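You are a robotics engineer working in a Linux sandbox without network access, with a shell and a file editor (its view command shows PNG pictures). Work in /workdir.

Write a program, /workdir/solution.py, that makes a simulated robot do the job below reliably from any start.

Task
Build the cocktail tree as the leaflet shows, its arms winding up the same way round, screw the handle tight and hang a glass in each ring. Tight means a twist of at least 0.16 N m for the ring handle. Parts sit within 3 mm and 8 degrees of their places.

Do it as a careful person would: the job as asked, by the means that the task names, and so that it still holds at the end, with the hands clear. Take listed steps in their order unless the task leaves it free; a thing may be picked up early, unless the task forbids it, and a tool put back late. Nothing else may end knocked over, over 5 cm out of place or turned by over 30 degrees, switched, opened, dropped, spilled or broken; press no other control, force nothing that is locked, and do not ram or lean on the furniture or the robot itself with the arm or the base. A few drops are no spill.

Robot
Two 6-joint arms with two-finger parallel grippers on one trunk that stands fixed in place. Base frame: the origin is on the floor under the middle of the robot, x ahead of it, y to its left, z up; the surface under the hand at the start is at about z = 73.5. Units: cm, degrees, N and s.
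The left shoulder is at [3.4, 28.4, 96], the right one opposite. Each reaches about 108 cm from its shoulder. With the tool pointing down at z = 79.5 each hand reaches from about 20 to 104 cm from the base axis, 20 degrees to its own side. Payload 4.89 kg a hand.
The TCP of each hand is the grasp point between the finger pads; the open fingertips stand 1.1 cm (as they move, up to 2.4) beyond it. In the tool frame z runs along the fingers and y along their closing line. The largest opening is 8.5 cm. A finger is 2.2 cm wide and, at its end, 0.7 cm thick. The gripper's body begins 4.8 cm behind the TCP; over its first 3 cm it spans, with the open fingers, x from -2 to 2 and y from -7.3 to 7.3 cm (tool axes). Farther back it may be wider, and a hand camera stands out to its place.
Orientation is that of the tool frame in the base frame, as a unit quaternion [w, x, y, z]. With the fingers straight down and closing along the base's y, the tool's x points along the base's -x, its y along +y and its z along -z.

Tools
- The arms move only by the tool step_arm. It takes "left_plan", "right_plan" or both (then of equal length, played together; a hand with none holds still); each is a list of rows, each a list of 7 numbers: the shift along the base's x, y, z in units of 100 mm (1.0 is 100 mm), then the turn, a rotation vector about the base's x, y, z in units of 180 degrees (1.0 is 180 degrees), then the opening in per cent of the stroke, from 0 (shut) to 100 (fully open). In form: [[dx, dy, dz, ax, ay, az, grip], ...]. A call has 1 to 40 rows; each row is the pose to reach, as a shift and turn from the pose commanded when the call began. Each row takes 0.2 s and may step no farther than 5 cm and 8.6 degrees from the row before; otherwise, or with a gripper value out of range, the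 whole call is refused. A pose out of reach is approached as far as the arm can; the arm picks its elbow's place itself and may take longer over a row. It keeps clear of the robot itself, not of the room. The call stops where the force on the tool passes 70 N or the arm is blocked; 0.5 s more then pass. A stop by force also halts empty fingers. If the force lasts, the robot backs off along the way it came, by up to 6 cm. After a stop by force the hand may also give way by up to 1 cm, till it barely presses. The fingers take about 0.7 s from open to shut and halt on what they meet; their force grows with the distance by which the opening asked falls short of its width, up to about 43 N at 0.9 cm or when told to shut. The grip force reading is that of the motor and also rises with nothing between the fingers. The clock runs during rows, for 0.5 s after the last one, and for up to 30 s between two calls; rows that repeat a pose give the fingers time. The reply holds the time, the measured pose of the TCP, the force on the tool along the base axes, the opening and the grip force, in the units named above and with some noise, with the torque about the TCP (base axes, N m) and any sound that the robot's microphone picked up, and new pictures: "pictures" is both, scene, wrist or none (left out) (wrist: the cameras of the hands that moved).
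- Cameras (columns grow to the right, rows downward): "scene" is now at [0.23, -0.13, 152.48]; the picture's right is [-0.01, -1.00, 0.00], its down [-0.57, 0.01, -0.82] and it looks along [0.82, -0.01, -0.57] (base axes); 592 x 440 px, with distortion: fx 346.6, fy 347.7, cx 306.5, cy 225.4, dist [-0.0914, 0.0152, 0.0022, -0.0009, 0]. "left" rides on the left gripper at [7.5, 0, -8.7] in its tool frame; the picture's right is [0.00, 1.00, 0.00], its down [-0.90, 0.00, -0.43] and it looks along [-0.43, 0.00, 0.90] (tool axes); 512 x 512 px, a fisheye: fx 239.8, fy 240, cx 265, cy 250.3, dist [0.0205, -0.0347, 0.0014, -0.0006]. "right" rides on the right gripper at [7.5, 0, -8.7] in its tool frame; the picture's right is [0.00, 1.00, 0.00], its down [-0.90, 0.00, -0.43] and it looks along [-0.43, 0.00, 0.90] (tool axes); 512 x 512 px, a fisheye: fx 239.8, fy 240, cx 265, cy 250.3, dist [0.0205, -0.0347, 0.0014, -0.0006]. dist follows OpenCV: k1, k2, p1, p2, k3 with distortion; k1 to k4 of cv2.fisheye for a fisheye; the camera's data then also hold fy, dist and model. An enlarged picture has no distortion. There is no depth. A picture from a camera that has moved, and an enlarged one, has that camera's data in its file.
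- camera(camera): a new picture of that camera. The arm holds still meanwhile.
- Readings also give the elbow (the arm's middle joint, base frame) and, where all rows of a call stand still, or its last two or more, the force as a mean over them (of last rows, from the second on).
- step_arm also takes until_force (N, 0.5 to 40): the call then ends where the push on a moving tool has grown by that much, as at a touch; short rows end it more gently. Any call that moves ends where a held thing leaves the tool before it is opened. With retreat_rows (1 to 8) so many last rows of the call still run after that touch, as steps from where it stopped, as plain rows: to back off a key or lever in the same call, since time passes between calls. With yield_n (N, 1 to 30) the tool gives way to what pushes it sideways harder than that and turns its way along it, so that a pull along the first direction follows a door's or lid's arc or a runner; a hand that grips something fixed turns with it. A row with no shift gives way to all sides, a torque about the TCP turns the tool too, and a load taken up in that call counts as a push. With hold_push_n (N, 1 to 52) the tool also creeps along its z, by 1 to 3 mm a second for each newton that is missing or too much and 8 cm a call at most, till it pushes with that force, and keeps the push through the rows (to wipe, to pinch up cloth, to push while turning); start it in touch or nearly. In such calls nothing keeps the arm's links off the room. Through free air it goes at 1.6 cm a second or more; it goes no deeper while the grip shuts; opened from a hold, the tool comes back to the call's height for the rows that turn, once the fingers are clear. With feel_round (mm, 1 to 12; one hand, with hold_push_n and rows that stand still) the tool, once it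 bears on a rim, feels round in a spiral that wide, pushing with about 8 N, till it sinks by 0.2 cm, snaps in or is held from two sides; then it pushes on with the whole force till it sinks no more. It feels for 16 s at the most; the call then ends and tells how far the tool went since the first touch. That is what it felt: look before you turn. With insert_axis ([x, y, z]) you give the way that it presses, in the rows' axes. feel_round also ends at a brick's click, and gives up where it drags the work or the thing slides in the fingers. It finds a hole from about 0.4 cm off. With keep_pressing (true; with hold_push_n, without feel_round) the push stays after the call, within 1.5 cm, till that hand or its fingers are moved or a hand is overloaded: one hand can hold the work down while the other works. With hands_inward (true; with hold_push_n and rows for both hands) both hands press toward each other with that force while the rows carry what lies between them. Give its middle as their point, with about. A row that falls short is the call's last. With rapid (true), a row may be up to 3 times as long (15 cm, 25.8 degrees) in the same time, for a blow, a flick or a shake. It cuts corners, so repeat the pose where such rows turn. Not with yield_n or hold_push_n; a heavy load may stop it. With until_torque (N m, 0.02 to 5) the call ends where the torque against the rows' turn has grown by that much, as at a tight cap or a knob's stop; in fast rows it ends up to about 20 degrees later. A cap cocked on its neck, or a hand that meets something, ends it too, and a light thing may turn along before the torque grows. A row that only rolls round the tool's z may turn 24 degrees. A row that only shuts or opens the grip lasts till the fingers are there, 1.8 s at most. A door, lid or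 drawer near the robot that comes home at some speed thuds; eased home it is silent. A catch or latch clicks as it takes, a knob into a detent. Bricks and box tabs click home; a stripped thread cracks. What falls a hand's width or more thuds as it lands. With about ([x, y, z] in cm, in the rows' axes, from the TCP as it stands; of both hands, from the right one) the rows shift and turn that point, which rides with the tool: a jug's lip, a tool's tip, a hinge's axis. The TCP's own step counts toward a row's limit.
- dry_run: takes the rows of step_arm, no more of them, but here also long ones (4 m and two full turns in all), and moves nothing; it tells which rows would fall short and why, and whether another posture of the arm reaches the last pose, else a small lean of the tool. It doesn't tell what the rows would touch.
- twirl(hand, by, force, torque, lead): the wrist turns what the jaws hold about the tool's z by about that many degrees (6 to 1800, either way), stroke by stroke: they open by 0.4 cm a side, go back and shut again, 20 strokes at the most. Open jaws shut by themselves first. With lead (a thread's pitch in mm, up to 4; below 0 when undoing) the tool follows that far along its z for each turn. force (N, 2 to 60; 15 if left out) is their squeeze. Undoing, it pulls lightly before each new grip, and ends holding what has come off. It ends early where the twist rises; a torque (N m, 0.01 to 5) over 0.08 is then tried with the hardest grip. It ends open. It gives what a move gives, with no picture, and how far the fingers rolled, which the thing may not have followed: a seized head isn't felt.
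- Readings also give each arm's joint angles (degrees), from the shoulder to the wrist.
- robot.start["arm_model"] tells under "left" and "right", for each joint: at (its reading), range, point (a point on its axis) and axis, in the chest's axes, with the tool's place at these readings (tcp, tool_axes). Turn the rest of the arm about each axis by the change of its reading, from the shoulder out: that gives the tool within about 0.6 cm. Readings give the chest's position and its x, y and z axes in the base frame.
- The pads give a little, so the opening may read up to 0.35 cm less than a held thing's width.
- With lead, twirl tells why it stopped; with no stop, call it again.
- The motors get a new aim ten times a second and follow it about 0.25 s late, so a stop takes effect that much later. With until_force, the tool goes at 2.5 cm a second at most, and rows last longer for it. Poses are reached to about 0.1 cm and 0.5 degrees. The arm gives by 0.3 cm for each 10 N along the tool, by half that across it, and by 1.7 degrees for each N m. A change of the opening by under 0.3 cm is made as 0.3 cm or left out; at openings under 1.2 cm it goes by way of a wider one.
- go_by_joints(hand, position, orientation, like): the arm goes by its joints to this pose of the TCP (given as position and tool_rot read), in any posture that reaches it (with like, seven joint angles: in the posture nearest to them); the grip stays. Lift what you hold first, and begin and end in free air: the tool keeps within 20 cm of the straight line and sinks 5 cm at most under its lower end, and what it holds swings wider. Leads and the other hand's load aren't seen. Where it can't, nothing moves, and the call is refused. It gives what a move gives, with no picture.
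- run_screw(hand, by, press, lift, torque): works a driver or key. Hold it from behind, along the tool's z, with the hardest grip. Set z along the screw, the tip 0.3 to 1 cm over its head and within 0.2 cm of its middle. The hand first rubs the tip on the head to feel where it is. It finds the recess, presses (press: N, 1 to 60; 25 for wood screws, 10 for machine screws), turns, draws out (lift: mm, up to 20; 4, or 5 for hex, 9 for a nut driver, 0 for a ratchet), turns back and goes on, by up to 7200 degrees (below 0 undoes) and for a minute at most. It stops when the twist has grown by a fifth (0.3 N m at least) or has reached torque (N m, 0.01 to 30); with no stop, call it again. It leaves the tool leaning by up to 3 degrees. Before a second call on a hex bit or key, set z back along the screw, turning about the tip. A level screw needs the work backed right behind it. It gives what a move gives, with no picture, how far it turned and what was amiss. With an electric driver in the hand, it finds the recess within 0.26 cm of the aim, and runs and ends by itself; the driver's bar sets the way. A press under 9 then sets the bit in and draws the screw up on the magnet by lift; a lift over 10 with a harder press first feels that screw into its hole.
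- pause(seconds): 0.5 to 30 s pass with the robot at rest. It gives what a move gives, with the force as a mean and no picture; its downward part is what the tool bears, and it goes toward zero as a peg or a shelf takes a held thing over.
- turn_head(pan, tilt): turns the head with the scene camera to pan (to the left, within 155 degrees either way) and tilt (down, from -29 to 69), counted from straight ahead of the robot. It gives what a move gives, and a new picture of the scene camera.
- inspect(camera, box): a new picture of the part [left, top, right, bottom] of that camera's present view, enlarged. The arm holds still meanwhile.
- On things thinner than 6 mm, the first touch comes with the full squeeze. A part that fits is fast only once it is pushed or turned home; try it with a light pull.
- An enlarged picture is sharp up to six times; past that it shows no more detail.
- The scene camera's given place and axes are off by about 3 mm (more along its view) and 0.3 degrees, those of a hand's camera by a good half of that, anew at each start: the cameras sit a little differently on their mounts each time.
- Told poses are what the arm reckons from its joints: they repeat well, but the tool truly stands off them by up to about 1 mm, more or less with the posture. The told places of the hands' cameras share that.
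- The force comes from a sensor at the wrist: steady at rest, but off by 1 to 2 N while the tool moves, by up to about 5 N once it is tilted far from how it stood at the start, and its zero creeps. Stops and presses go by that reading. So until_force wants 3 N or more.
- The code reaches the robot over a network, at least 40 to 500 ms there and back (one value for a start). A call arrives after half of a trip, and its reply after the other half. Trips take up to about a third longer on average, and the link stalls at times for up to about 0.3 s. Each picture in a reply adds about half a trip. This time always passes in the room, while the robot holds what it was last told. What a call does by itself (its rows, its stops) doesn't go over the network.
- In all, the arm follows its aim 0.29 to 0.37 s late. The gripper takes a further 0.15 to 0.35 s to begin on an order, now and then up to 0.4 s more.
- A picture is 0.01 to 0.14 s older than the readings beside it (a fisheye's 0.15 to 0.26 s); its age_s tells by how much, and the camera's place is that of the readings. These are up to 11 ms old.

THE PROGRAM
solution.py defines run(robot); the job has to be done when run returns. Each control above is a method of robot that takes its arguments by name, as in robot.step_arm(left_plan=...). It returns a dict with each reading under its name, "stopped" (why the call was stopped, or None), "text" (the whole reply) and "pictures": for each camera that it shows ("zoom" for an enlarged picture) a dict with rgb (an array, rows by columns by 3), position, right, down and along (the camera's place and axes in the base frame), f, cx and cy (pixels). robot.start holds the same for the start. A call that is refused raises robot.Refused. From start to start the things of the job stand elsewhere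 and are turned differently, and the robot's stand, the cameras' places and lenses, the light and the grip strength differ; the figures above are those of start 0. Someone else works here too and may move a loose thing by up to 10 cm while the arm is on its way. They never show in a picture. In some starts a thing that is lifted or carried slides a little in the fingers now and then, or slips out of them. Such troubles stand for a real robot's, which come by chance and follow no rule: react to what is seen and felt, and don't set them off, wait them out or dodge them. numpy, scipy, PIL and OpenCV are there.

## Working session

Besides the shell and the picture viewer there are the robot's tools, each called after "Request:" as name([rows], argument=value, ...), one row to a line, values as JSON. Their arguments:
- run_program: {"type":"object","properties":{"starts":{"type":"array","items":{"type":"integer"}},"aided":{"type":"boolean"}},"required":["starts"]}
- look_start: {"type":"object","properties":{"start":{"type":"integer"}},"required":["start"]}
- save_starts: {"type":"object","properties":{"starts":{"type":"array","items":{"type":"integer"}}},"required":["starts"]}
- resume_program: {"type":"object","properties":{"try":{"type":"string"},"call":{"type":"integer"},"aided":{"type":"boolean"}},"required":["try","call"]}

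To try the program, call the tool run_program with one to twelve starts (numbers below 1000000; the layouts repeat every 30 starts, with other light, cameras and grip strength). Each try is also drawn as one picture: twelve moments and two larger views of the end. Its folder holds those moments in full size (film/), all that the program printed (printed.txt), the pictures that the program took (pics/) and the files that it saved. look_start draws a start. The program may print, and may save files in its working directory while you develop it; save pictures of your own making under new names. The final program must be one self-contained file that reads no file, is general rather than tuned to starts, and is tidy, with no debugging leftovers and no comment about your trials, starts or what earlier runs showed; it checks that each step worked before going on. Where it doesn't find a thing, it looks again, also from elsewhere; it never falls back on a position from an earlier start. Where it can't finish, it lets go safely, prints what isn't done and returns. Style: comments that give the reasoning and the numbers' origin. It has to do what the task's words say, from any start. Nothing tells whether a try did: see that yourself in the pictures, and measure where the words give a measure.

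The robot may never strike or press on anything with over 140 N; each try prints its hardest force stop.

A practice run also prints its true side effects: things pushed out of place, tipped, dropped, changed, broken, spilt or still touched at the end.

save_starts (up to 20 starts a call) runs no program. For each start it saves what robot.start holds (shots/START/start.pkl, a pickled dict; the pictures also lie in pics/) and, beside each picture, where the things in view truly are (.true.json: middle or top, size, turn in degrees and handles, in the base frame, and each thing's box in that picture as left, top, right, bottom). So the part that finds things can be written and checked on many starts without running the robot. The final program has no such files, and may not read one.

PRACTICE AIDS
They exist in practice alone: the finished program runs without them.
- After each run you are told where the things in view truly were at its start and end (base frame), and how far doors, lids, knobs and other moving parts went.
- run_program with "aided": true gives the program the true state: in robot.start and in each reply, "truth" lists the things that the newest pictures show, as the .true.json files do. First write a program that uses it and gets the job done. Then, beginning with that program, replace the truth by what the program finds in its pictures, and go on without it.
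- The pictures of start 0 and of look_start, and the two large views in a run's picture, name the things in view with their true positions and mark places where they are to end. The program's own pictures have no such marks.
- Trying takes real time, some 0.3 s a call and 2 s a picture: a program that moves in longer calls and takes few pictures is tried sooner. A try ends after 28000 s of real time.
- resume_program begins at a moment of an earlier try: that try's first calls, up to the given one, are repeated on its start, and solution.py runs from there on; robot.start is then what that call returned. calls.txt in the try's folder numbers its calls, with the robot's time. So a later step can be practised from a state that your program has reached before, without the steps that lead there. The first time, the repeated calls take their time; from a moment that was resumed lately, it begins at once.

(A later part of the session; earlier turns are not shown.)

```bash
cd /workdir && cat src/3_motion.py
```

```text
# ---------------------------------------------------------------------------------------------
# Motion. A pose is [x, y, z, yaw, lean, bank]. The fingers close square to the yaw. At lean 0 they
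# point down; a positive lean swings their tips towards the yaw and puts the hand's camera
# underneath, a negative one swings them away and puts the camera on top. A bank tilts their
# closing line, which is level for all but lying things.

RISE = np.array([0.0, 0.0, 1.0, 0.0, 0.0, 0.0])
POSE_WEIGHTS = np.array([1, 1, 1, 0.3, 0.3, 0.3])    # a degree swings the wrist by about 0.3 cm

# The arms' measures, as robot.start['arm_model'] gives them.
SHOULDER = np.array([6.0, 42.0, 0.0])     # where the first two joints' axes meet, from the chest
UPPER_ARM, FOREARM, WRIST_OFFSET, WRIST_LINK, TOOL_LENGTH = 42.5, 39.2, 13.4, 10.0, 24.2
ROLL_LIMIT = 171.0    # the last joint stops at 175
LINK_RADIUS = 5.0     # generous for the forearm and the wrist's housings
STROKE = 8.5
PAD_HALF_WIDTH = 1.1

FAST, STEADY, SLOW = 4.5, 2.5, 0.8        # cm a row
# Allowed for clutter round the kit. Behind it stands the leaflet, 23 high; beside it a tray, 10 high.
CLUTTER_BEHIND, CLUTTER_BESIDE = 25.0, 13.0


def attitude(pose):
    """Rotation matrices of poses; their columns are the tool's axes."""
    yaw, lean, bank = pose[..., 3], np.radians(pose[..., 4:5]), np.radians(pose[..., 5:])
    across = heading(yaw + 90) * np.cos(bank) + UP * np.sin(bank)
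    along = heading(yaw) * np.sin(lean) - np.cross(heading(yaw), across) * np.cos(lean)
    return np.stack([np.cross(across, along), across, along], -1)


def finger_reach(width):
    """How far the fingertips stand beyond the TCP: they swing on links 5.7 long."""
    return np.sqrt(5.7 ** 2 - (width / 2 - 0.55) ** 2) - 3.27


def hand_boxes(width):
    """Low and high corners of boxes, in the tool's frame, that cover the hand's +y half."""
    half, tip = width / 2, finger_reach(width)
    boxes = np.array([[-1.1, half, tip - 3.8, 1.1, half + 0.9, tip],                  # pad
                      [-1.4, half, tip - 5.8, 1.4, half + 3.3, tip - 3.7],            # finger's root
                      [-2.0, half, -4.8, 2.0, half + 1.6, max(tip - 4.0, -4.8)],      # its inner link
                      [-2.0, 0.0, -9.8, 2.0, min(half + 4.6, 7.3), -4.8],             # knuckles
                      [-3.8, 0.0, -15.0, 3.8, 3.8, -8.0],                             # body
                      [-5.5, 0.0, -11.7, 10.0, 1.7, -8.0]])                           # camera's bracket
    return boxes[:, :3], boxes[:, 3:]


def grip_poses(thing, yaws, lean):
    """Poses that take a thing from these yaws.

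    A leaning pad dips with one corner; that corner goes beside the thing's axis, so the pads
    bear on it along an upright line even where it is only 1 cm high.
    """
    yaws, kind, slant = np.asarray(yaws, float), thing.kind, np.radians(lean)
    tip, corner = finger_reach(kind.width), PAD_HALF_WIDTH * np.clip(lean / 35, -1, 1)
    ahead = tip * np.sin(slant) - corner * np.cos(slant)
    dip = tip * np.cos(slant) + PAD_HALF_WIDTH * abs(np.sin(slant))
    places = thing.world(UP * (kind.height - kind.bite + dip)) - ahead * heading(yaws)
    banks = np.degrees(np.arcsin(heading(yaws - 90) @ thing.rot[:, 2]))
    return np.concatenate([places, np.stack([yaws, np.full_like(yaws, lean), banks], -1)], -1)


def fill_in(corners, pace):
    """Poses along straight legs, at most `pace` cm and 7 degrees apart (a row allows 8.6)."""
    legs = []
    for a, b in itertools.pairwise(corners):
        count = max(np.linalg.norm((b - a)[:3]) / pace, np.linalg.norm((b - a)[3:]) / 7, 1)
        legs.append(np.linspace(a, b, 1 + int(np.ceil(count)))[1:])
    return legs


class Room:
    """What a hand keeps clear of: known things, the table, and unknown clutter round the kit."""

    def __init__(self, things, mat, free_area):
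        self.points = np.vstack([thing.skin for thing in things] + [np.zeros(3)])
        self.nearest, self.mat, (self.low, self.high) = cKDTree(self.points), mat, free_area

    def over_clutter(self, points):
        x, y, z = np.moveaxis(points, -1, 0)
        behind = np.maximum(self.high[0] - x, z - self.mat - CLUTTER_BEHIND)
        beside = np.maximum(np.minimum(self.high[1] - y, y - self.low[1]), z - self.mat - CLUTTER_BESIDE)
        return np.minimum(behind, beside)

    def clearance(self, points):
        return np.minimum.reduce([self.nearest.query(points, distance_upper_bound=10)[0],
                                  points[..., 2] - self.mat, self.over_clutter(points)])


def enlarge(robot, name, lens, local, radius):
    """Enlarged picture of a ball about a point, which is given in the camera's frame."""
    size = np.array(lens['rgb'].shape[1::-1])
    off_axis = np.hypot(*local[:2]) + 1e-9
    angle = np.arctan2(off_axis, local[2])
    if lens.get('model') == 'fisheye':
        spread, stretch = angle, 1.0
    else:
        spread, stretch = np.tan(angle), 1 / np.cos(angle)
    spread *= 1 + lens['dist'][0] * spread ** 2 + lens['dist'][1] * spread ** 4
    # Past six times an enlargement shows no more detail.
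    share = np.clip(2 * lens['f'] * stretch * radius / np.linalg.norm(local) / size[0], 1 / 6, 0.9)
    half = share * size / 2
    middle = np.clip([lens['cx'], lens['cy']] + lens['f'] * spread * local[:2] / off_axis, half, size - half)
    box = [int(v) for v in (*(middle - half), *(middle + half))]
    return robot.inspect(camera=name, box=box)['pictures']['zoom']


class Hand:
    """One arm with its gripper and camera. `load` is what it holds, in the tool's frame."""

    def __init__(self, robot, side):
        self.robot, self.side, self.reply = robot, side, robot.start
        self.outward = 1 if side == 'left' else -1
        self.shoulder = robot.start['chest position'] + SHOULDER * [1, self.outward, 1]
        # In front of the shoulder and to the side: out of the head camera's view of the table.
        self.rest = np.r_[self.shoulder + [42, 14 * self.outward, 8], 0, 0, 0]
        self.load, self.source, self.opening = None, None, STROKE
        self.take_measured_pose()
        self.lens = robot.start['pictures'][side]
        self.camera_place = (self.lens['position'] - self.place) @ self.rot
        self.camera_axes = np.array([self.lens[axis] for axis in ('right', 'down', 'along')]) @ self.rot
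        self.mount_error = np.zeros(3)

    def reading(self, name):
        return np.asarray(self.reply[f'{self.side}_{name}'])

    @property
    def place(self):
        return self.reading('position')

    @property
    def rot(self):
        return Rotation.from_quat(np.roll(self.reading('tool_rot'), -1)).as_matrix()

    @property
    def held(self):
        """The load, where it is in the room."""
        return self.load.carried(self.place, self.rot)

    @property
    def width(self):
        return self.load.kind.width if self.load else self.opening

    @property
    def grips(self):
        """Whether the fingers are held apart by the load; they may read 0.35 under its width."""
        return self.load.kind.least_width - 0.45 < self.reading('width') < self.load.kind.width + 0.25

    def take_measured_pose(self):
        rot = self.rot
        self.aim = self.place, rot
        yaw = bearing(rot[:, 1]) - 90
        lean, bank = np.degrees(np.arcsin([rot[:, 2] @ heading(yaw), rot[2, 1]]))
        # A bank under 3 degrees is only the arm giving way, and is not to be kept up.
        self.pose = self.unwound(np.r_[self.place, yaw, lean, bank * (abs(bank) > 3)])

    def posture(self, poses):
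        """For poses: the arm's spare reach, the last joint's roll, the bearing of the arm's plane,
        and points along its forearm and wrist."""
        _, across, along = np.moveaxis(attitude(poses), -1, 0)
        wrist = poses[..., :3] - TOOL_LENGTH * along
        x, y, _ = np.moveaxis(wrist - self.shoulder, -1, 0)
        aside = np.arcsin(np.minimum(WRIST_OFFSET / np.hypot(x, y), 1))
        plane = np.degrees(np.arctan2(y, x) + self.outward * aside)
        forward, normal = heading(plane), heading(plane + 90)
        link = unit(np.cross(along, normal))
        roll = np.degrees(np.arctan2(-(across * link).sum(-1), (across * np.cross(link, along)).sum(-1)))
        joint = wrist - WRIST_LINK * link
        end = joint + self.outward * WRIST_OFFSET * normal
        span = np.linalg.norm(end - self.shoulder, axis=-1)
        bend = np.arccos(np.clip((UPPER_ARM ** 2 + span ** 2 - FOREARM ** 2) / (2 * UPPER_ARM * span), -1, 1))
        slope = (np.arcsin((end - self.shoulder)[..., 2] / span) + bend)[..., None]
        elbow = self.shoulder + UPPER_ARM * (forward * np.cos(slope) + UP * np.sin(slope))
        links = [(end, elbow, np.linspace(0, 0.6, 7)), (end, joint, np.linspace(-0.15, 1, 5)),
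                 (joint, wrist, np.linspace(-0.3, 1, 5)), (wrist, poses[..., :3], np.linspace(-0.12, 0.3, 4))]
        points = np.stack([a + (b - a) * share for a, b, shares in links for share in shares], -2)
        return UPPER_ARM + FOREARM - span, roll, plane, points

    def unwound(self, pose):
        """The pose with its yaw counted as the last joint counts it, which cannot turn past its stop."""
        _, roll, plane, _ = self.posture(pose)
        return np.r_[pose[:3], plane + roll + wrap(pose[3] - plane - roll), pose[4:]]

    def clearance(self, poses, room, width, load=None):
        """Least gap to the room at each pose, up to 4 cm; negative where the arm cannot get there."""
        spare, roll, _, links = self.posture(poses)
        gaps = np.full(len(poses), -9.0)
        good = (spare > 0.3) & (np.abs(roll) < ROLL_LIMIT)
        if not good.any():
            return gaps
        places, rots = poses[good, :3], attitude(poses[good])
        low, high = hand_boxes(width)

        def in_room(points):
            return places[:, None] + points @ rots.transpose(0, 2, 1)

        corners = np.array([[(x, y, z) for x in (a[0], b[0]) for y in (-b[1], b[1]) for z in (a[2], b[2])]
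                            for a, b in zip(low, high)])
        gap = np.minimum.reduce([room.clearance(links[good]).min(1) - LINK_RADIUS,
                                 room.over_clutter(in_room(np.vstack(corners))).min(1),
                                 in_room(np.vstack(corners[3:]))[..., 2].min(1) - room.mat])
        if load is not None:
            gap = np.minimum(gap, room.clearance(in_room(load.skin[::2])).min(1))
        # The boxes lie within 12 cm of a point 7 cm behind the TCP.
        pairs = cKDTree(places - 7 * rots[..., 2]).sparse_distance_matrix(room.nearest, 16, output_type='ndarray')
        local = np.einsum('ni,nij->nj', room.points[pairs['j']] - places[pairs['i']], rots[pairs['i']])
        local[:, 1] = np.abs(local[:, 1])
        outside = np.maximum(np.maximum(low - local[:, None], local[:, None] - high), 0)
        np.minimum.at(gap, pairs['i'], np.linalg.norm(outside, axis=2).min(1))
        gaps[good] = np.minimum(gap, 4.0)
        return gaps

    def route(self, goal, room):
        """Corners of a clear way: ways grow from both ends until two meet, then corners are cut."""
        ends = np.array([self.unwound(self.pose), self.unwound(goal)])
        snug = np.maximum(self.clearance(ends, room, self.width, self.load), 0)

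        def advance(a, b):
            """The farthest pose on the straight leg from a to b to which all is clear, and if that is b."""
            leg = np.vstack([a, *fill_in([a, b], 2.0)])
            # The way may be as tight as its ends where it leaves them, but widens to 2.5 cm. It
            # also climbs, to pass over whatever someone may have moved since the last look.
            away = np.linalg.norm(leg[1:, None, :3] - ends[:, :3], axis=2)
            wanted = np.clip((snug - 0.3 + 0.12 * away).min(1), 0.0, 2.5)
            floor = np.minimum((ends[:, 2] + 0.8 * (away - leeway)).min(1), room.mat + 20)
            # A jump of the roll means that the wrist would flip on the way.
            clear = ((self.clearance(leg[1:], room, self.width, self.load) >= wanted) & (leg[1:, 2] > floor)
                     & (np.abs(np.diff(self.posture(leg)[1])) < 30))
            return leg[np.append(~clear, True).argmax()], clear.all()

        def grow(ways, target):
            tips = np.array([way[-1] for way in ways])
            way = ways[np.linalg.norm((tips - target) * POSE_WEIGHTS, axis=1).argmin()]
            tip, arrived = advance(way[-1], target)
            ways.append(way + [tip])
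            return arrived

        def straighten(way):
            poses, corners = np.vstack([way[0], *fill_in(way, 5.0)]), [0]
            while corners[-1] < len(poses) - 1:
                here = corners[-1]
                in_line = (k for k in range(len(poses) - 1, here, -1) if advance(poses[here], poses[k])[1])
                corners.append(next(in_line, here + 1))
            return list(poses[corners])

        dice, trees = np.random.default_rng(0), ([[ends[0]]], [[ends[1]]])
        for count in range(1500):
            leeway = 4 + count / 50    # where it cannot climb at once, it may begin to later
            between = ends[0] + (ends[1] - ends[0]) * np.clip(dice.uniform(-0.5, 1.5), 0, 1)
            aside = dice.uniform([-45, -35, -5, -60, -25, 0], [10, 35, 35, 60, 25, 0]) * dice.random() ** 0.5
            target = between + aside
            target[4] = np.clip(target[4], -55, 50)    # flatter than this, the wrist's joints may line up
            grow(trees[count % 2], target)
            if grow(trees[1 - count % 2], trees[count % 2][-1][-1]):
                return straighten(straighten(trees[1][-1] + trees[0][-1][::-1])[::-1])[1:]
        raise Setback(f'the {self.side} hand finds no clear way')

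    def send(self, shifts, turns, **options):
        rows = np.c_[shifts, turns, np.full(len(shifts), 100 * self.opening / STROKE)]
        self.reply = self.robot.step_arm(**{f'{self.side}_plan': rows.tolist()}, **options)

    def play(self, poses, **options):
        """Run through close-set poses. Returns why the robot stopped early, if it did."""
        while len(poses):
            place, rot = self.aim
            turns = Rotation.from_matrix(attitude(poses[:40]) @ rot.T).as_rotvec() / np.pi
            # A rotation vector is unambiguous only below half a turn.
            count = np.append(np.linalg.norm(turns, axis=1) > 0.9, True).argmax()
            self.send((poses[:count, :3] - place) / 10, turns[:count], **options)
            if self.reply['stopped']:
                self.take_measured_pose()
                return self.reply['stopped']
            # Rows count from the commanded pose, which is never told. Reckon it from the rows, and
            # blend in the measured pose: fully where they differ by more than the arm's 0.1 cm.
            self.pose, poses = poses[count - 1], poses[count:]
            place, rot = self.pose[:3], attitude(self.pose)
            shift, turn = self.place - place, Rotation.from_matrix(self.rot @ rot.T).as_rotvec()
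            trust = 1.0 if np.linalg.norm(shift) > 0.12 or np.linalg.norm(turn) > 0.012 else 0.3
            self.aim = place + trust * shift, Rotation.from_rotvec(trust * turn).as_matrix() @ rot
        return None

    def move(self, *corners, pace=STEADY, **options):
        """Go straight from corner to corner, halting at each, as the arm follows 0.35 s late."""
        legs = fill_in([self.pose, *map(self.unwound, corners)], pace)
        halts = [np.vstack([leg, leg[-1], leg[-1]]) for leg in legs[:-1]]
        return self.play(np.vstack(halts + legs[-1:]), **options)

    def go(self, *corners, pace=STEADY):
        """A move that nothing should stop."""
        stopped = corners and self.move(*corners, pace=pace)
        if stopped:
            raise Setback(f'the {self.side} hand was stopped: {stopped}')

    def travel(self, goal, room):
        """Go round whatever is in the way, and halt long enough for a sharp picture."""
        self.go(*self.route(goal, room), goal, pace=FAST if self.load is None else STEADY)

    def roll(self, angle, step, **options):
        """Turn the upright tool on the spot, by at most 40 rows of `step` degrees."""
        turns = np.linspace(0, UP * angle / 180, 1 + int(np.ceil(abs(angle) / step)))[1:]
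        self.send(np.zeros_like(turns), turns, **options)
        self.take_measured_pose()
        return self.reply['stopped']

    def set_opening(self, width):
        self.opening = float(np.clip(width, 0, STROKE))
        self.play(np.array([self.pose, self.pose]))

    def pose_for(self, goal, yaw=None):
        """The pose that stands the load upright at the goal's place, and at its yaw if none is given."""
        axis = self.load.rot[:, 2]
        pose = np.array([0, 0, 0, 0, np.degrees(np.arctan2(-axis[0], -axis[2])), 0])
        pose[3] = goal.yaw - bearing(attitude(pose) @ self.load.rot[:, 0]) if yaw is None else yaw
        pose[:3] = goal.place - attitude(pose) @ self.load.place
        return pose

    def hides(self, points, eye):
        """Which points the hand's own camera cannot see for the fingers."""
        low, high = (corners[:-1] for corners in hand_boxes(self.reading('width') + 0.2))
        start, ends = (eye - self.place) @ self.rot, (points - self.place) @ self.rot
        ends[:, 1] = np.abs(ends[:, 1])
        # Where, from the eye (0) to the point (1), a sight line crosses each pair of a box's faces.
        crossings = (np.array([low, high])[:, None] - start) / (ends - start + 1e-9)[:, None]
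        return (crossings.min(0).max(2) < np.minimum(crossings.max(0).min(2), 1)).any(1)

    def look(self, point, radius, others=()):
        local = self.camera_axes @ ((point - self.place) @ self.rot - self.camera_place)
        shot = enlarge(self.robot, self.side, self.lens, local, radius)
        return Picture(shot, self.rot @ self.mount_error, others)

    def measure(self, thing, reach, turn=6.0, rise=0.0, tilt=0.0, others=()):
        """The thing as a close-up shows it, and that picture."""
        detail = Thing(thing.kind.detail, thing.place, thing.rot)
        picture = self.look(detail.middle, detail.kind.size + reach, [self, *others])
        seen = locate(picture, detail, reach, turn, rise, tilt)
        return Thing(thing.kind, seen.place, seen.rot, seen.score), picture
```

```bash
cd /workdir && sed -n 1,420p src/4_job.py
```

```text
# ---------------------------------------------------------------------------------------------
# The job

TABLE = 73.5          # as told; the mat's top is then measured
WORKSPACE = np.array([[54.0, -62.0], [104.0, 62.0]])    # the part of the table that the hands reach
STACK_TOP = BASE_HEIGHT + sum(kind.height for kind in STACK)

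# At this lean the camera looks straight down between the fingers, and the whole hand stays at
# least 0.5 cm behind the post, so it can lead a part all the way down.
STACK_LEAN = -52.0
# Steeper leans need less room round the part, but allow only so much of the post to stand over it.
STACK_LEANS = (STACK_LEAN, STUD_TOP), (-42.0, 10.0), (-34.0, 10.0), (-20.0, 5.0)
TABLE_LEANS = 0.0, -20.0, -34.0, STACK_LEAN
# With the camera underneath, it sees a glass's foot past the bowl.
GLASS_LEANS = 0.0, 15.0, 30.0, 45.0
YAWS = np.arange(0.0, 360, 6)

JAW_GAP = 2.2         # the jaws open this much wider than the thing they go round
RING_CLEARED = 6.8    # open so wide, the fingers turn freely round the handle's ring of 4.9
HOVER = 2.5           # the fingertips wait this far over a thing while the camera checks on it
LEAST_GAP = 0.5       # between a hand at work and anything else
TOUCH = 4.0           # N; the reading is off by up to 2 while the tool moves
# The tightest fits forgive 0.15 cm, about the cameras' error. After two misses, aim that far aside.
NUDGES = 0.15 * np.array([[0, 0, 0], [0, 0, 0], [1, 0, 0], [-1, 0, 0], [0, 1, 0], [0, -1, 0]])
# N m. The job asks for 0.16; the rest is room for the reading's noise and the thread's friction.
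SEATING_TWIST, FINAL_TWIST = 0.2, 0.27
# Scores in wide pictures. Things score over 0.54, print and wood grain up to 0.5.
NEW_FIND, OLD_FIND = 0.52, 0.46
ATTEMPTS = 8          # at each step

Carry = namedtuple('Carry', 'merit gap hand thing guise goal lean take_yaw give_yaw')


def stack_places():
    """The parts on the post from the bottom up, in the base's frame, the first arm along its x."""
    parts, height = [], BASE_HEIGHT
    for kind in STACK:
        arms_below = sum(part.kind is ARM for part in parts)
        parts.append(Thing(kind, UP * height, spin(72 * arms_below)))
        height += kind.height
    return parts


def beside_post(poses):
    """From poses over the post, those in which the camera sees past the load down onto the post."""
    # At a lean of -38 the camera is plumb over the load; the post has to be on the camera's side.
    shift = 2.9 * heading(poses[..., 3]) * np.sign(poses[..., 4:5] + 38)
    return poses + np.concatenate([shift, 0 * shift], -1)


def tiles(area, z, spacing):
    """The middles of equal tiles, at most `spacing` (x, y) large, that cover an area."""
    counts = np.ceil((area[1] - area[0]) / spacing).astype(int)
    x, y = (np.linspace(low, high, 2 * count + 1)[1::2] for low, high, count in zip(*area, counts))
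    return np.stack(np.meshgrid(x, y, [z]), -1).reshape(-1, 3)


class Job:
    def __init__(self, robot):
        self.robot = robot
        self.hands = Hand(robot, 'left'), Hand(robot, 'right')
        self.screwing_hand = None
        self.mat, self.head_error, self.head_lens = TABLE + 0.5, np.zeros(3), None
        self.area = None                   # the part of the table that is known to be free of clutter
        self.on_mat = None                 # the part of it that is sure to be on the mat
        self.base, self.built = None, []   # built parts are given in the base's frame
        self.loose, self.pegs = [], []
        self.doubted = []                  # seen from the head, but not from close by

    # -- What is where ------------------------------------------------------------------------

    @property
    def tree(self):
        return [self.base] + [self.on_tree(part) for part in self.built] if self.base else []

    def on_tree(self, part):
        return part.carried(self.base.place, self.base.rot)

    def room(self, *without, tree=True):
        things = [thing for thing in self.loose + self.pegs if thing not in without]
        return Room(things + (self.tree if tree else []), self.mat, self.area)

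    def head_look(self, point, radius, others=()):
        lens = self.head_lens
        local = np.array([lens['right'], lens['down'], lens['along']]) @ (point - lens['position'])
        return Picture(enlarge(self.robot, 'scene', lens, local, radius), self.head_error, others)

    def hand_looks(self, area):
        """Pictures of an area from high over its left and its right half."""
        middle, pictures = np.r_[area.mean(0), self.mat], []
        for hand in self.hands:
            # At this lean the fingers are out of the camera's view of the table.
            hand.travel(np.r_[middle + [-10, 22 * hand.outward, 38], 0, 15, 0], self.room())
            pictures += [hand.look(tile, 19) for tile in tiles(area, self.mat + 3, 26)
                         if (tile - middle)[1] * hand.outward > -15]
            self.rest(hand)
        return pictures

    def missing(self):
        return Counter(KIT + [BASE]) - Counter(thing.kind.standing for thing in self.tree + self.loose)

    def note(self, things):
        """Take note of those things that are still missing."""
        for thing in things:
            if not self.missing()[thing.kind.standing] or crowded(thing, self.loose):
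                continue
            if thing.kind is BASE:
                self.base = thing
            else:
                self.loose.append(thing)
            # Things stand free, so the room between them and 4 cm round them holds nothing else.
            # Beside a fallen thing the knuckles need 7; they come from above, past low clutter.
            margin = np.array([4, 7 if isinstance(thing.kind, Fallen) else 4])
            points = np.vstack([thing.skin[:, :2] - margin, thing.skin[:, :2] + margin,
                                *([] if self.area is None else self.area)])
            self.area = np.array([points.min(0), points.max(0)])

    def survey(self, least=NEW_FIND):
        """Find the base, if it is not yet known, and all that is not yet on the tree."""
        def seek(pictures, area):
            for picture in pictures:
                picture.others = self.tree + self.loose
            return take_stock(pictures, self.missing(), area, self.mat, least)

        def seen_again(thing):
            # The head camera is off by up to 0.8 cm at the mat's ends.
            return settle(min(pictures, key=lambda picture: picture.off_centre(thing.middle)), thing, 0.9)

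        near = WORKSPACE if self.area is None else self.area
        # Nothing is moved by more than 10 cm, of which the area's margin already covers 4.
        wide = np.clip(near + [[-6], [6]], *WORKSPACE)
        # A picture is 48 cm wide; they overlap by an arm's length, so each thing is whole in one.
        pictures = [self.head_look(tile, 24, self.tree) for tile in tiles(wide, self.mat + 3, [50, 35])]
        last_seen, self.loose = [(thing, seen_again(thing)) for thing in self.loose], []
        self.note(seen for _, seen in last_seen if seen.score > OLD_FIND)
        self.note(thing for thing in seek(pictures, near) if not crowded(thing, self.doubted))
        # What the tree hides is taken to be where it was.
        self.note(thing for thing, seen in last_seen if seen.score > 0.9 * UNSEEN)
        if self.area is None:
            raise Setback('nothing of the kit is to be seen')
        if self.missing():
            self.note(seek(self.hand_looks(wide), wide))
        if self.missing():
            print('not seen:', ', '.join(kind.name for kind in self.missing().elements()))

    def get_bearings(self):
        for hand in self.hands:
            hand.go(hand.pose + RISE * max(0, self.mat + 32 - hand.pose[2]), hand.rest, pace=FAST)
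        # From the head, the middle of the hands' reach on the table lies 42 degrees down.
        self.head_lens = self.robot.turn_head(pan=0, tilt=42)['pictures']['scene']
        self.survey()
        if not self.base:
            raise Setback('the base is not to be seen')
        # The mat reaches at least 2 cm beyond the kit, so to 2 cm inside the area.
        self.on_mat = self.area + [[2], [-2]]
        self.pegs = [Thing(PEG, thing.place) for thing in self.loose if thing.kind is HANDLE]

    def calibrate(self, hand):
        """Measure one flat part from all round: the differences tell how the camera is mounted."""
        flat = [thing for thing in self.loose if thing.kind in (ARM, SPACER, COLLAR)]
        room = self.room()

        def views(thing):
            plane = bearing(thing.place - hand.shoulder)
            poses = np.array([[0, 0, 0, plane + yaw, lean, 0] for yaw, lean in
                              ((0, 10), (0, 35), (90, 0), (-90, 0), (140, STACK_LEAN), (-140, STACK_LEAN))], float)
            # From 18 cm, about as far as the camera is from things at work.
            poses[:, :3] = thing.middle - attitude(poses) @ (hand.camera_place + 18 * hand.camera_axes[2])
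            return poses[hand.clearance(poses, room, hand.opening) > 2]

        thing = max(flat, key=lambda thing: len(views(thing)) - 0.05 * level_distance(thing.place, hand.shoulder))
        rows, places, seen = [], [], thing
        for pose in sorted(map(hand.unwound, views(thing)), key=lambda pose: abs(pose[3] - 1)):
            hand.travel(pose, room)
            seen, picture = hand.measure(seen, 1.0 if rows else 2.5, rise=0.6 if rows else 1.0)
            if seen.score < 0.5:
                raise Setback(f'the {thing.kind.name} is not where it was')
            # Distance comes from apparent size alone, so it counts less than direction.
            sight = unit(seen.middle - picture.eye)
            weight = np.eye(3) - 0.6 * np.outer(sight, sight)
            rows.append(weight @ np.c_[np.eye(3), -hand.rot])
            places.append(weight @ seen.middle)
        solution = np.linalg.lstsq(np.vstack(rows), np.concatenate(places))[0]
        misfit = np.abs(np.vstack(rows) @ solution - np.concatenate(places)).max()
        if len(rows) < 3 or misfit > 0.25:
            raise Setback(f'the {hand.side} camera\'s views disagree')
        hand.mount_error = hand.mount_error + solution[3:]
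        # The same part tells the mat's height and by how much the head camera is off.
        shift = solution[:3] - thing.middle
        self.mat, self.head_error = self.mat + shift[2], self.head_error + shift
        for other in (self.base, *self.loose, *self.pegs):
            other.place += shift
        self.rest(hand)

    def find_tree(self, reach):
        """Fit the whole tree to a head picture, when it may have been shifted or turned."""
        parts = [part for part in self.built if part.kind in STACK]
        solids = BASE.solids + [Fitted(solid, part) for part in parts for solid in part.kind.solids]
        kind = Kind('tree', solids, period=360 * any(part.kind is ARM for part in parts))
        tree = Thing(kind, self.base.place, self.base.rot)
        picture = self.head_look(tree.middle, kind.size + reach, self.loose)
        tree = search(picture, tree, reach, 0.5, np.arange(-36, 37, 4) if kind.period else (0,))
        tree = refine([picture], tree, 0.4)
        if tree.score < 0.3:
            raise Setback('the tree is not to be seen')
        # Within the head camera's error, the last close look is the better measure.
        moved, turned = level_distance(tree.place, self.base.place) > 0.6, abs(wrap(tree.yaw - self.base.yaw)) > 2
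        self.base = Thing(BASE, (tree if moved else self.base).place, (tree if turned else self.base).rot)

    def find_post(self, hand, reach=0.7, turn=8.0):
        """Measure the post's end with a hand's camera, and so the base's place and turn."""
        end, top = POST_END, self.built[-1] if self.built else None
        if top and top.place[2] + top.kind.height > POST_TOP:
            # The top part covers the post's taper, and shows its place just as well.
            end = Kind('post', [STUD, Fitted(top.kind.solids[0], top)], period=72 * (top.kind is ARM))
        seen, _ = hand.measure(Thing(end, self.base.place, self.base.rot), reach, turn,
                               others=[hand.held] if hand.load else [])
        if seen.score < 0.35:
            raise Setback('the post is not where it was')
        self.base = Thing(BASE, seen.place, seen.rot)

    def check_load(self, hand):
        """Measure where the load sits in the fingers now."""
        expected = hand.held
        seen, picture = hand.measure(expected, 1.1, rise=0.6, tilt=3)
        if seen.score < 0.3:
            raise Setback(f'the {seen.kind.name} is not where it should be in the fingers')
        # It was upright when taken, and a tilt under 1.5 degrees is within the picture's error.
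        if seen.rot[:, 2] @ expected.rot[:, 2] > np.cos(np.radians(1.5)):
            rot = spin(seen.yaw - expected.yaw) @ expected.rot
            steady = Thing(seen.kind.detail, seen.middle - rot @ seen.kind.middle, rot)
            steady = refine([picture], steady, 0.1, rise=0.3)
            seen = Thing(seen.kind, steady.place, steady.rot)
        if seen.kind is GLASS:
            # The foot is what has to pass the ring, and it hangs 10 cm from the fingers.
            seen.place = refine([picture], Thing(FOOT, seen.place, seen.rot), 0.1).place
        hand.load = seen.seen_from(hand.place, hand.rot)

    # -- Taking and giving --------------------------------------------------------------------

    def rest(self, hand):
        hand.travel(hand.rest, self.room())

    def plan(self, things, goal, lift, leans, hands=None, on_post=False):
        """A roomy way to take one of the things and lower it by `lift` onto the goal, if there is one.

        The leans are trusted to keep a hand clear of the tree while it works on the post. To right
        a fallen thing, the hand swings from its lean to the opposite one.
        """
        def gaps(hand, thing, lean, room, lift, aside=False):
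            rises = np.linspace(0, lift, 2 + int(lift / 4))[:, None, None] * RISE
            poses = grip_poses(thing, thing.yaw + YAWS, lean) + rises
            if aside:
                poses = np.vstack([poses, beside_post(poses[-1:])])
            gap = hand.clearance(np.vstack(poses), room, thing.kind.width + JAW_GAP).reshape(len(poses), -1)
            # Leave room to correct the yaw and the place by a little.
            spare, roll, _, _ = hand.posture(poses)
            return np.min([gap, 2 * spare - 1, (ROLL_LIMIT - 4 - np.abs(roll)) / 3], axis=(0, 1)), roll[0]

        def carries(thing):
            kind, righting = thing.kind, thing.kind is not goal.kind
            room, goal_room = self.room(thing, tree=kind is not BASE), self.room(thing, tree=not on_post)
            for hand, lean, guise in itertools.product(hands or self.hands, leans, kind.guises):
                same = guise.carried(thing.place, thing.rot)
                take, take_roll = gaps(hand, same, lean, room, kind.bite + HOVER)
                if kind is HANDLE or isinstance(kind, Fallen):
                    take[YAWS % 180 != 0] = -9             # with its ring or its length between the fingers
                if righting:
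                    take[YAWS != 180 * (lean > 0)] = -9    # from the side of its top
                if kind is BASE:
                    take[YAWS % 36 != 18] = -9             # with one pad on a side of the post
                if take.max() < LEAST_GAP:
                    continue
                give, give_roll = gaps(hand, goal, -lean if righting else lean, goal_room, lift, on_post)
                both = np.minimum(np.minimum(take[:, None], give), 3.0)
                if kind is BASE or goal.kind.period == 360:
                    both[YAWS[:, None] != YAWS] = -9       # these must arrive at the goal's yaw
                # Of equally roomy ways, the plainest: little slant, little turning, the nearer hand.
                merit = (both - 0.01 * abs(lean) - 0.08 * guise.tilt - 0.002 * np.abs(take_roll[:, None] - give_roll)
                         - 0.01 * level_distance(thing.place, hand.shoulder) - 9 * (both < LEAST_GAP))
                i, j = np.unravel_index(merit.argmax(), merit.shape)
                if both[i, j] >= LEAST_GAP:
                    yield Carry(merit[i, j], both[i, j], hand, thing, guise, goal, lean,
                                same.yaw + YAWS[i], goal.yaw + YAWS[j])

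        best = [max(carries(thing), key=lambda carry: carry.merit, default=None) for thing in things]
        # Given room enough, the farthest thing goes first: the growing tree will be in its way.
        return max(filter(None, best), default=None,
                   key=lambda carry: min(carry.gap, 1.4) + 0.005 * level_distance(carry.thing.place, 0))

    def confirm(self, hand, thing):
        """The thing under the hand, measured closely. If it is not as thought, note what is there."""
        kind, fallen = thing.kind, isinstance(thing.kind, Fallen)
        # A fallen thing may lie across the mat's edge.
        seen, _ = hand.measure(thing, 1.2, rise=0.6 * fallen, tilt=4.0 * fallen)
        agrees = seen.score > 0.5
        if agrees and kind is ARM:
            # Its hole looks the same after a fifth of a turn; a wider picture shows which way it points.
            pointing = search(hand.look(seen.place, ARM_LENGTH + 3, [hand]), seen, 0.1, 0.2, np.arange(0, 360, 72))
            agrees, seen = abs(wrap(pointing.yaw - seen.yaw)) < 1, Thing(ARM, seen.place, pointing.rot, seen.score)
        if agrees:
            return seen
        if kind.standing.hold:
            seen = find_upset(hand.look(thing.middle, kind.size + 3, [hand]), thing, self.mat)
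        self.loose.remove(thing)
        if seen.score > 0.5:
            self.loose.append(seen)
        else:
            self.doubted.append(thing)
        raise Setback(f'the {kind.name} is not as it was')

    def take(self, carry):
        """Take a loose thing and lift it clear."""
        hand, thing, kind = carry.hand, carry.thing, carry.thing.kind
        hover = (kind.bite + HOVER) * RISE
        hand.opening = kind.width + JAW_GAP
        pose = grip_poses(carry.guise.carried(thing.place, thing.rot), carry.take_yaw, carry.lean)
        hand.travel(pose + hover, self.room())
        seen = self.confirm(hand, thing)
        same = carry.guise.carried(seen.place, seen.rot)
        pose = grip_poses(same, carry.take_yaw + wrap(seen.yaw - thing.yaw), carry.lean)
        self.grip(hand, same, pose)
        self.loose.remove(thing)
        hand.source = seen, pose[3]
        hand.go(pose + hover, pace=SLOW)
        if not hand.grips:
            raise Setback(f'the {kind.name} did not come along')

    def grip(self, hand, thing, pose):
        kind = thing.kind
        if hand.move(pose + (kind.bite + 0.5) * RISE, pose, pace=SLOW, until_force=TOUCH):
            # A touch at the very end is the mat; any higher, a finger has met something.
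            short = hand.place[2] - pose[2]
            hand.go(hand.pose + RISE * (0.25 if short < 0.25 else kind.bite + HOVER))
            if short >= 0.25:
                raise Setback(f'a finger met something beside the {kind.name}')
        # Glass gets about 30 N rather than the full 43.
        hand.set_opening(kind.width - 0.9 if kind.standing is GLASS else 0)
        hand.load = thing.seen_from(hand.place, hand.rot)
        hand.load.place[1] = 0    # the jaws centre it
        if not hand.grips:
            self.release(hand)
            raise Setback(f'the fingers missed the {kind.name}')

    def release(self, hand):
        """Open and draw back along the fingers, till their tips are clear."""
        kind, hand.load = hand.load.kind, None
        hand.set_opening(kind.width + JAW_GAP)
        hand.go(hand.pose + 0.5 * RISE + np.r_[-(kind.bite + 4) * hand.rot[:, 2], 0, 0])

    def lower(self, hand, goal, yaw=None, force=TOUCH):
        """Lower the load until it rests on something; returns how far over the goal that is."""
        height = np.inf
        while True:
            hand.move(hand.pose_for(goal, yaw) - 0.5 * RISE, pace=SLOW, until_force=force)
            before, height = height, hand.held.place[2] - goal.place[2]
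            # A brush on the way also stops the hand, but only once.
            if height < 0.3 or before - height < 0.15 or not hand.grips:
                return height

    def seats(self, hand, goal, yaw, force, slack):
        """Whether the load goes down to within `slack` of the goal. If not, it is lifted again."""
        over, start = hand.pose, hand.held.place[2]
        height = self.lower(hand, goal, yaw, force)
        if not hand.grips:
            # What slips out once it is well in drops home by itself.
            if start - hand.held.place[2] > 2:
                return True
            raise Setback(f'the {goal.kind.name} is lost on the way down')
        if abs(height) > slack:
            hand.go(over)
        return abs(height) <= slack

    def put_down(self, hand, spot, yaw):
        """Set the load on the mat."""
        hand.travel(hand.pose_for(spot, yaw) + (spot.kind.bite + HOVER) * RISE, self.room())
        self.lower(hand, spot, yaw)
        self.loose.append(Thing(spot.kind, spot.place, spin(hand.held.yaw)))
        self.release(hand)

    def free_spots(self, kind, thing):
        """Roomy spots on the mat for a kind; first those nearest to the thing."""
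        room, places = self.room(thing), tiles(self.on_mat, self.mat, 4)
        for place in places[level_distance(places, thing.place).argsort()]:
            for turn in np.arange(0, kind.period or 1, 60):
                skin = Thing(kind, place, spin(turn)).skin
                on_mat = ((skin[:, :2] > self.on_mat[0]) & (skin[:, :2] < self.on_mat[1])).all()
                if on_mat and room.nearest.query(skin)[0].min() > 3.5:
                    yield Thing(kind, place, spin(turn))

    def relay(self, thing, suits):
        """Move a thing to a free spot that `suits` accepts. Tells whether there is one."""
        kind = thing.kind
        lift, leans = kind.bite + HOVER, GLASS_LEANS if kind is GLASS else TABLE_LEANS
        if not self.plan([thing], thing, lift, leans):
            return False
        for spot in self.free_spots(kind, thing):
            carry = suits(spot) and self.plan([thing], spot, lift, leans)
            if carry:
                self.take(carry)
                carry.hand.source = spot, None if kind.period == 360 else carry.give_yaw
                self.put_down(carry.hand, *carry.hand.source)
                return True
        return False

    def stand_up(self, fallen):
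        """Right a fallen thing, or else lay it where that can be done. Tells whether there is a way."""
        inside = fallen.kind.inside

        def righting(thing, least_gap=1.0):
            carries = (self.plan([thing], spot, spot.kind.bite + HOVER, (-inside.tilt / 2, inside.tilt / 2))
                       for spot in itertools.islice(self.free_spots(inside.kind, thing), 4))
            return next((carry for carry in carries if carry and carry.gap >= least_gap), None)

        carry = righting(fallen, LEAST_GAP)
        if not carry:
            return self.relay(fallen, righting)
        self.take(carry)
        hand = carry.hand
        hand.load, hand.source = inside.carried(hand.load.place, hand.load.rot), (carry.goal, carry.give_yaw)
```

```bash
cd /workdir && sed -n 420,700p src/4_job.py
```

```text
        hand.load, hand.source = inside.carried(hand.load.place, hand.load.rot), (carry.goal, carry.give_yaw)
        self.put_down(hand, *hand.source)
        self.loose[-1].kind = fallen.kind.standing
        return True

    def make_room(self, thing):
        """Move a neighbour away from a thing, and clear of the tree's arms. Tells whether one can be."""
        nearest = Room([thing], self.mat, self.area).nearest

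        def distance(other):
            return nearest.query(other.skin)[0].min()

        def hinders(other, margin=0.0):
            # The fingers need 4.5 cm beside what they take, and the hand widens upward by 45 degrees.
            return distance(other) < 4.5 + other.kind.height + margin

        def suits(spot):
            from_post = level_distance(spot.place, self.base.place)
            return not hinders(spot, 2) and from_post > ARM_LENGTH + spot.kind.radius + 4

        near = [other for other in self.loose if other is not thing and hinders(other)]
        return any(self.relay(other, suits) for other in sorted(near, key=distance))

    def fetch(self, goal, lift, leans, hands=None, on_post=False):
        """Find a thing of the goal's kind and take it in a grip that can lower it onto the goal."""
        def suits(spot):
            carry = self.plan([spot], goal, lift, leans, hands, on_post)
            return carry and carry.gap > 1

        for _ in range(12):
            self.clear_hands()
            self.survey()
            things = [thing for thing in self.loose if thing.kind.standing is goal.kind]
            upright = [thing for thing in things if thing.kind is goal.kind]
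            carry = self.plan(upright, goal, lift, leans, hands, on_post)
            if carry:
                self.take(carry)
                return carry
            # What has fallen or been pushed into a corner comes last, when there is most room.
            if not (any(self.relay(thing, suits) if thing in upright else self.stand_up(thing) for thing in things)
                    or any(map(self.make_room, things))):
                break
        raise Setback(f'there is no {goal.kind.name} that a hand can bring to its place')

    # -- The steps ----------------------------------------------------------------------------

    def draw_base_near(self):
        """Screwing needs the hand upright over the post; bring the base just within that reach."""
        hand = self.screwing_hand = min(self.hands, key=lambda hand: level_distance(self.base.place, hand.shoulder))
        homeward = unit((hand.shoulder - self.base.place) * [1, 1, 0])
        shifts = np.arange(0, 15, 0.1)[:, None] * homeward
        top = grip_poses(Thing(HANDLE, self.base.place + UP * (STUD_TOP + 0.8)), 0, 0)
        # With 2.3 cm of reach to spare there, the hands also get to the far rings.
        shift = shifts[np.argmax(hand.posture(top + np.c_[shifts, 0 * shifts])[0] > 2.3)]

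        def carry_to(goal):
            carry = self.plan([self.base], goal, 1, [STACK_LEAN], [hand], on_post=True)
            if not carry:
                raise Setback('the hand cannot get at the post')
            return carry

        carry = carry_to(self.base.shifted(shift))
        hand.opening = BASE.width + JAW_GAP
        # From here the camera looks straight down on the post.
        view = grip_poses(self.base, carry.take_yaw, STACK_LEAN) + (BASE.bite + HOVER) * RISE
        view[:3] -= 2.5 * heading(carry.take_yaw)
        hand.travel(view, self.room())
        self.find_post(hand, reach=1.5, turn=36)
        # The first arm takes the post's side that is nearest to the robot. Turned square to the robot
        # (by 25 degrees at most), it leaves the two far rings well to the left and right of the post.
        askew = wrap(self.base.yaw - 180, 72)
        self.base.rot = spin(180 + askew)
        goal = Thing(BASE, self.base.place + shift, spin(180 + askew - np.clip(askew, -25, 25)))
        pose = grip_poses(self.base, carry_to(goal).take_yaw, STACK_LEAN)
        hand.travel(pose + (BASE.bite + HOVER) * RISE, self.room())
        self.grip(hand, self.base, pose)
        try:
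            # The arm gives 0.3 cm under the base's kilogram.
            hand.go(pose + RISE, hand.pose_for(goal) + RISE, pace=SLOW)
            self.lower(hand, goal, force=7)
        finally:
            self.base = Thing(BASE, [*hand.held.place[:2], self.mat], goal.rot)
            self.release(hand)

    def bring_over_post(self, hand, part, yaw, nudge):
        """Line the load up just over the stud, by one look at both. Returns its place on the tree."""
        lift = (STUD_TOP + 0.7 - part.place[2]) * RISE
        hand.travel(beside_post(hand.pose_for(self.on_tree(part), yaw) + lift), self.room())
        self.check_load(hand)
        self.find_post(hand)
        goal = self.on_tree(part).shifted(spin(hand.pose[3]) @ nudge)
        hand.go(hand.pose_for(goal, yaw) + lift, pace=SLOW)
        return goal

    def thread(self, part):
        """Put the next part on the post and lead it down to its seat."""
        kind = part.kind
        leans = [lean for lean, most in STACK_LEANS if STUD_TOP - part.place[2] - kind.height < most]
        carry = self.fetch(self.on_tree(part), STUD_TOP + 0.7 - part.place[2], leans, on_post=True)
        hand, yaw = carry.hand, None if kind is ARM else carry.give_yaw
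        for nudge in NUDGES:
            if self.seats(hand, self.bring_over_post(hand, part, yaw, nudge), yaw, force=7, slack=0.3):
                break
        else:
            raise Setback(f'the {kind.name} does not go down the post')
        self.built.append(part)
        self.release(hand)

    def start_handle(self):
        """Stand the handle on the stud and turn it till the thread holds it."""
        part = Thing(HANDLE, UP * STACK_TOP)
        hand = self.fetch(self.on_tree(part), STUD_TOP + 0.7 - STACK_TOP, [0], [self.screwing_hand], True).hand
        # Wound back so far, the wrist has room for three quarters of a turn.
        yaw = hand.posture(grip_poses(self.on_tree(part), 0, 0))[2] + 160
        for nudge in NUDGES:
            goal = self.bring_over_post(hand, part, yaw, nudge)
            over = hand.pose
            # The thread begins about 0.7 cm over the seat, too near to the stud's tip to tell by height.
            if self.seats(hand, goal.shifted(0.7 * UP), yaw, force=5, slack=0.4):
                # The arm gives 0.03 cm a newton: a push of 6 N for the first turn, then a light pull.
                hand.go(hand.pose - 0.2 * RISE)
                for _ in range(2):
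                    hand.roll(-135, 5, about=(hand.held.place - hand.place).tolist())
                hand.go(hand.pose + 0.35 * RISE)
                # A free handle rises with the hand; one that the thread holds keeps the hand down.
                if hand.pose[2] - hand.place[2] > 0.35 / 2:
                    break
                hand.go(hand.pose + RISE, over)
        else:
            raise Setback('the handle does not catch the thread')
        hand.go(hand.pose - 0.2 * RISE)
        self.built.append(Thing(HANDLE, UP * (hand.held.place[2] - self.mat), spin(hand.pose[3] - self.base.yaw)))
        hand.load = None
        hand.set_opening(RING_CLEARED)

    def turn_handle(self, angle, step, torque):
        """One grip and clockwise turn of the handle. Tells whether the twist grew to `torque`."""
        hand, handle = self.screwing_hand, self.on_tree(self.built[-1])
        pose = grip_poses(handle, handle.yaw, 0)
        plane = hand.posture(pose)[2]
        # The ring looks the same after half a turn; this choice leaves the wrist room for the stroke.
        middle = plane + angle / 2 - 20 * (angle < 180)
        pose[3] = middle + wrap(pose[3] - middle, 180)
        if level_distance(hand.place, pose[:3]) > 1:
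            hand.opening = RING_CLEARED
            hand.travel(pose, self.room())
        hand.take_measured_pose()
        hand.go(pose)
        hand.set_opening(0)
        if abs(hand.reading('width') - HANDLE.width) > 0.4:
            hand.set_opening(RING_CLEARED)
            raise Setback('the fingers missed the handle')
        height = hand.place[2]
        stopped = hand.roll(-angle, step, until_torque=torque)
        # The handle draws the hand down with it.
        self.built[-1] = Thing(HANDLE, self.built[-1].place + UP * (hand.place[2] - height),
                               spin(hand.pose[3] - self.base.yaw))
        hand.set_opening(RING_CLEARED)
        return bool(stopped) and 'torque' in stopped

    def steady_base(self, hand):
        """Press the shut fingers on the marble, so that the tree cannot turn with the handle."""
        marble, room = Kind('marble', BASE.solids[:1]), self.room()
        # From under the rings, 5 cm from the post: well inside the base's foot, so it cannot tip.
        poses = np.array([grip_poses(Thing(marble, self.base.place + 5 * heading(yaw)), yaw, lean)
                          for yaw in YAWS for lean in (-42, STACK_LEAN)])
        merit = (np.minimum(hand.clearance(poses + 2 * RISE, room, 0), 1.5)
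                 - 0.005 * np.abs(wrap(poses[:, 3] - bearing(hand.shoulder - self.base.place))))
        pose = poses[merit.argmax()]
        hand.set_opening(0)
        hand.travel(pose + 2 * RISE, room)
        free = hand.reading('wrist_force')[2]
        hand.move(pose - 0.5 * RISE, pace=SLOW, until_force=TOUCH)
        hand.go(hand.pose - 0.35 * RISE)    # the arm gives way to that with about 15 N
        if hand.reading('wrist_force')[2] < free + 5:
            raise Setback('the fingers do not bear on the base')

    def tighten_handle(self):
        helper, = set(self.hands) - {self.screwing_hand}
        try:
            self.steady_base(helper)
            # It has 0.85 cm to go, at 0.08 cm a half turn. A slow stroke confirms that it has seated.
            if not any(self.turn_handle(180, 6, SEATING_TWIST) and self.turn_handle(60, 2, FINAL_TWIST)
                       for _ in range(16)):
                raise Setback('the handle does not come tight')
        finally:
            helper.go(helper.pose + 2.5 * RISE)
        self.screwing_hand.take_measured_pose()
        self.clear_hands()
        self.find_tree(reach=2)

    def hang_glass(self, arm):
        """Pass a glass's foot through the arm's ring and lower it till its bowl rests there."""
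        ring = self.on_tree(Thing(RING, arm.world(ARM_RING.centre)))
        drop, lift = UP * (RING_HEIGHT - GLASS_DROP), GLASS_DROP + 1.5
        carry = self.fetch(Thing(GLASS, ring.place + drop), lift, GLASS_LEANS)
        hand, yaw = carry.hand, carry.give_yaw
        for nudge in NUDGES:
            hand.travel(hand.pose_for(Thing(GLASS, ring.place + drop), yaw) + lift * RISE, self.room())
            self.check_load(hand)
            ring, _ = hand.measure(ring, 1.2, rise=0.2)
            if ring.score < 0.4:
                raise Setback('the ring is not where it was')
            goal = Thing(GLASS, ring.place + drop + spin(yaw) @ nudge)
            hand.go(hand.pose_for(goal, yaw) + lift * RISE, pace=SLOW)
            if self.seats(hand, goal, yaw, TOUCH, slack=0.6):
                break
        else:
            raise Setback('the glass does not go into its ring')
        self.built.append(goal.seen_from(self.base.place, self.base.rot))
        self.release(hand)
        if hand.measure(goal, 0.7, rise=0.3, tilt=5)[0].score < 0.25:
            self.built.pop()
            raise Setback('the glass does not hang in its ring')

    # -- The whole ----------------------------------------------------------------------------

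    def clear_hands(self):
        """Put back what a hand still holds, and bring both to rest."""
        for hand in self.hands:
            if hand.load:
                hand.set_opening(hand.opening)    # time for emptied fingers to shut
            if hand.load and not hand.grips:
                print(f'the {hand.load.kind.name} has slipped out of the fingers')
                self.loose.append(hand.source[0])    # the best guess until the next look
                self.release(hand)
            if hand.load:
                self.put_down(hand, *hand.source)
            if np.abs(hand.pose - hand.rest).max() > 1:
                self.rest(hand)

    def attempt(self, step, *arguments):
        """Whether a step gets done. After a setback the hands are cleared and it is begun anew."""
        for count in range(ATTEMPTS):
            try:
                if count and self.base:
                    self.clear_hands()
                    self.find_tree(reach=10)
                    # Each time a fainter match is followed up; a close look checks it before any grip.
                    self.survey(NEW_FIND - 0.01 * (count - 1))
                step(*arguments)
                return True
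            except (Setback, self.robot.Refused) as setback:
                print(f'setback: {setback}')
        return False

    def let_go(self):
        """Stand what is still held on whatever is under it, and draw back."""
        for hand in self.hands:
            if hand.load:
                hand.move(hand.pose - RISE * (hand.held.place[2] - TABLE), pace=SLOW, until_force=TOUCH)
                self.release(hand)
        self.clear_hands()

    def build(self):
        parts = stack_places()
        steps = [('find the kit', self.get_bearings)]
        steps += [(f'check the {hand.side} camera', self.calibrate, hand) for hand in self.hands]
        steps += [('bring the base within reach', self.draw_base_near)]
        steps += [(f'put on a {part.kind.name}', self.thread, part) for part in parts]
        steps += [('start the handle', self.start_handle), ('tighten the handle', self.tighten_handle)]
        # From the lowest ring up, so that no glass stands over the ring being filled.
        steps += [('hang a glass', self.hang_glass, part) for part in parts if part.kind is ARM]
        steps += [('clear the hands', self.clear_hands)]
        while steps and self.attempt(*steps[0][1:]):
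            steps.pop(0)
        if steps:
            if not self.attempt(self.clear_hands):
                self.attempt(self.let_go)
            print('not done:', '; '.join(step[0] for step in steps))
        else:
            print('the tree is built, its handle is tight and all five glasses hang')


def run(robot):
    Job(robot).build()
```

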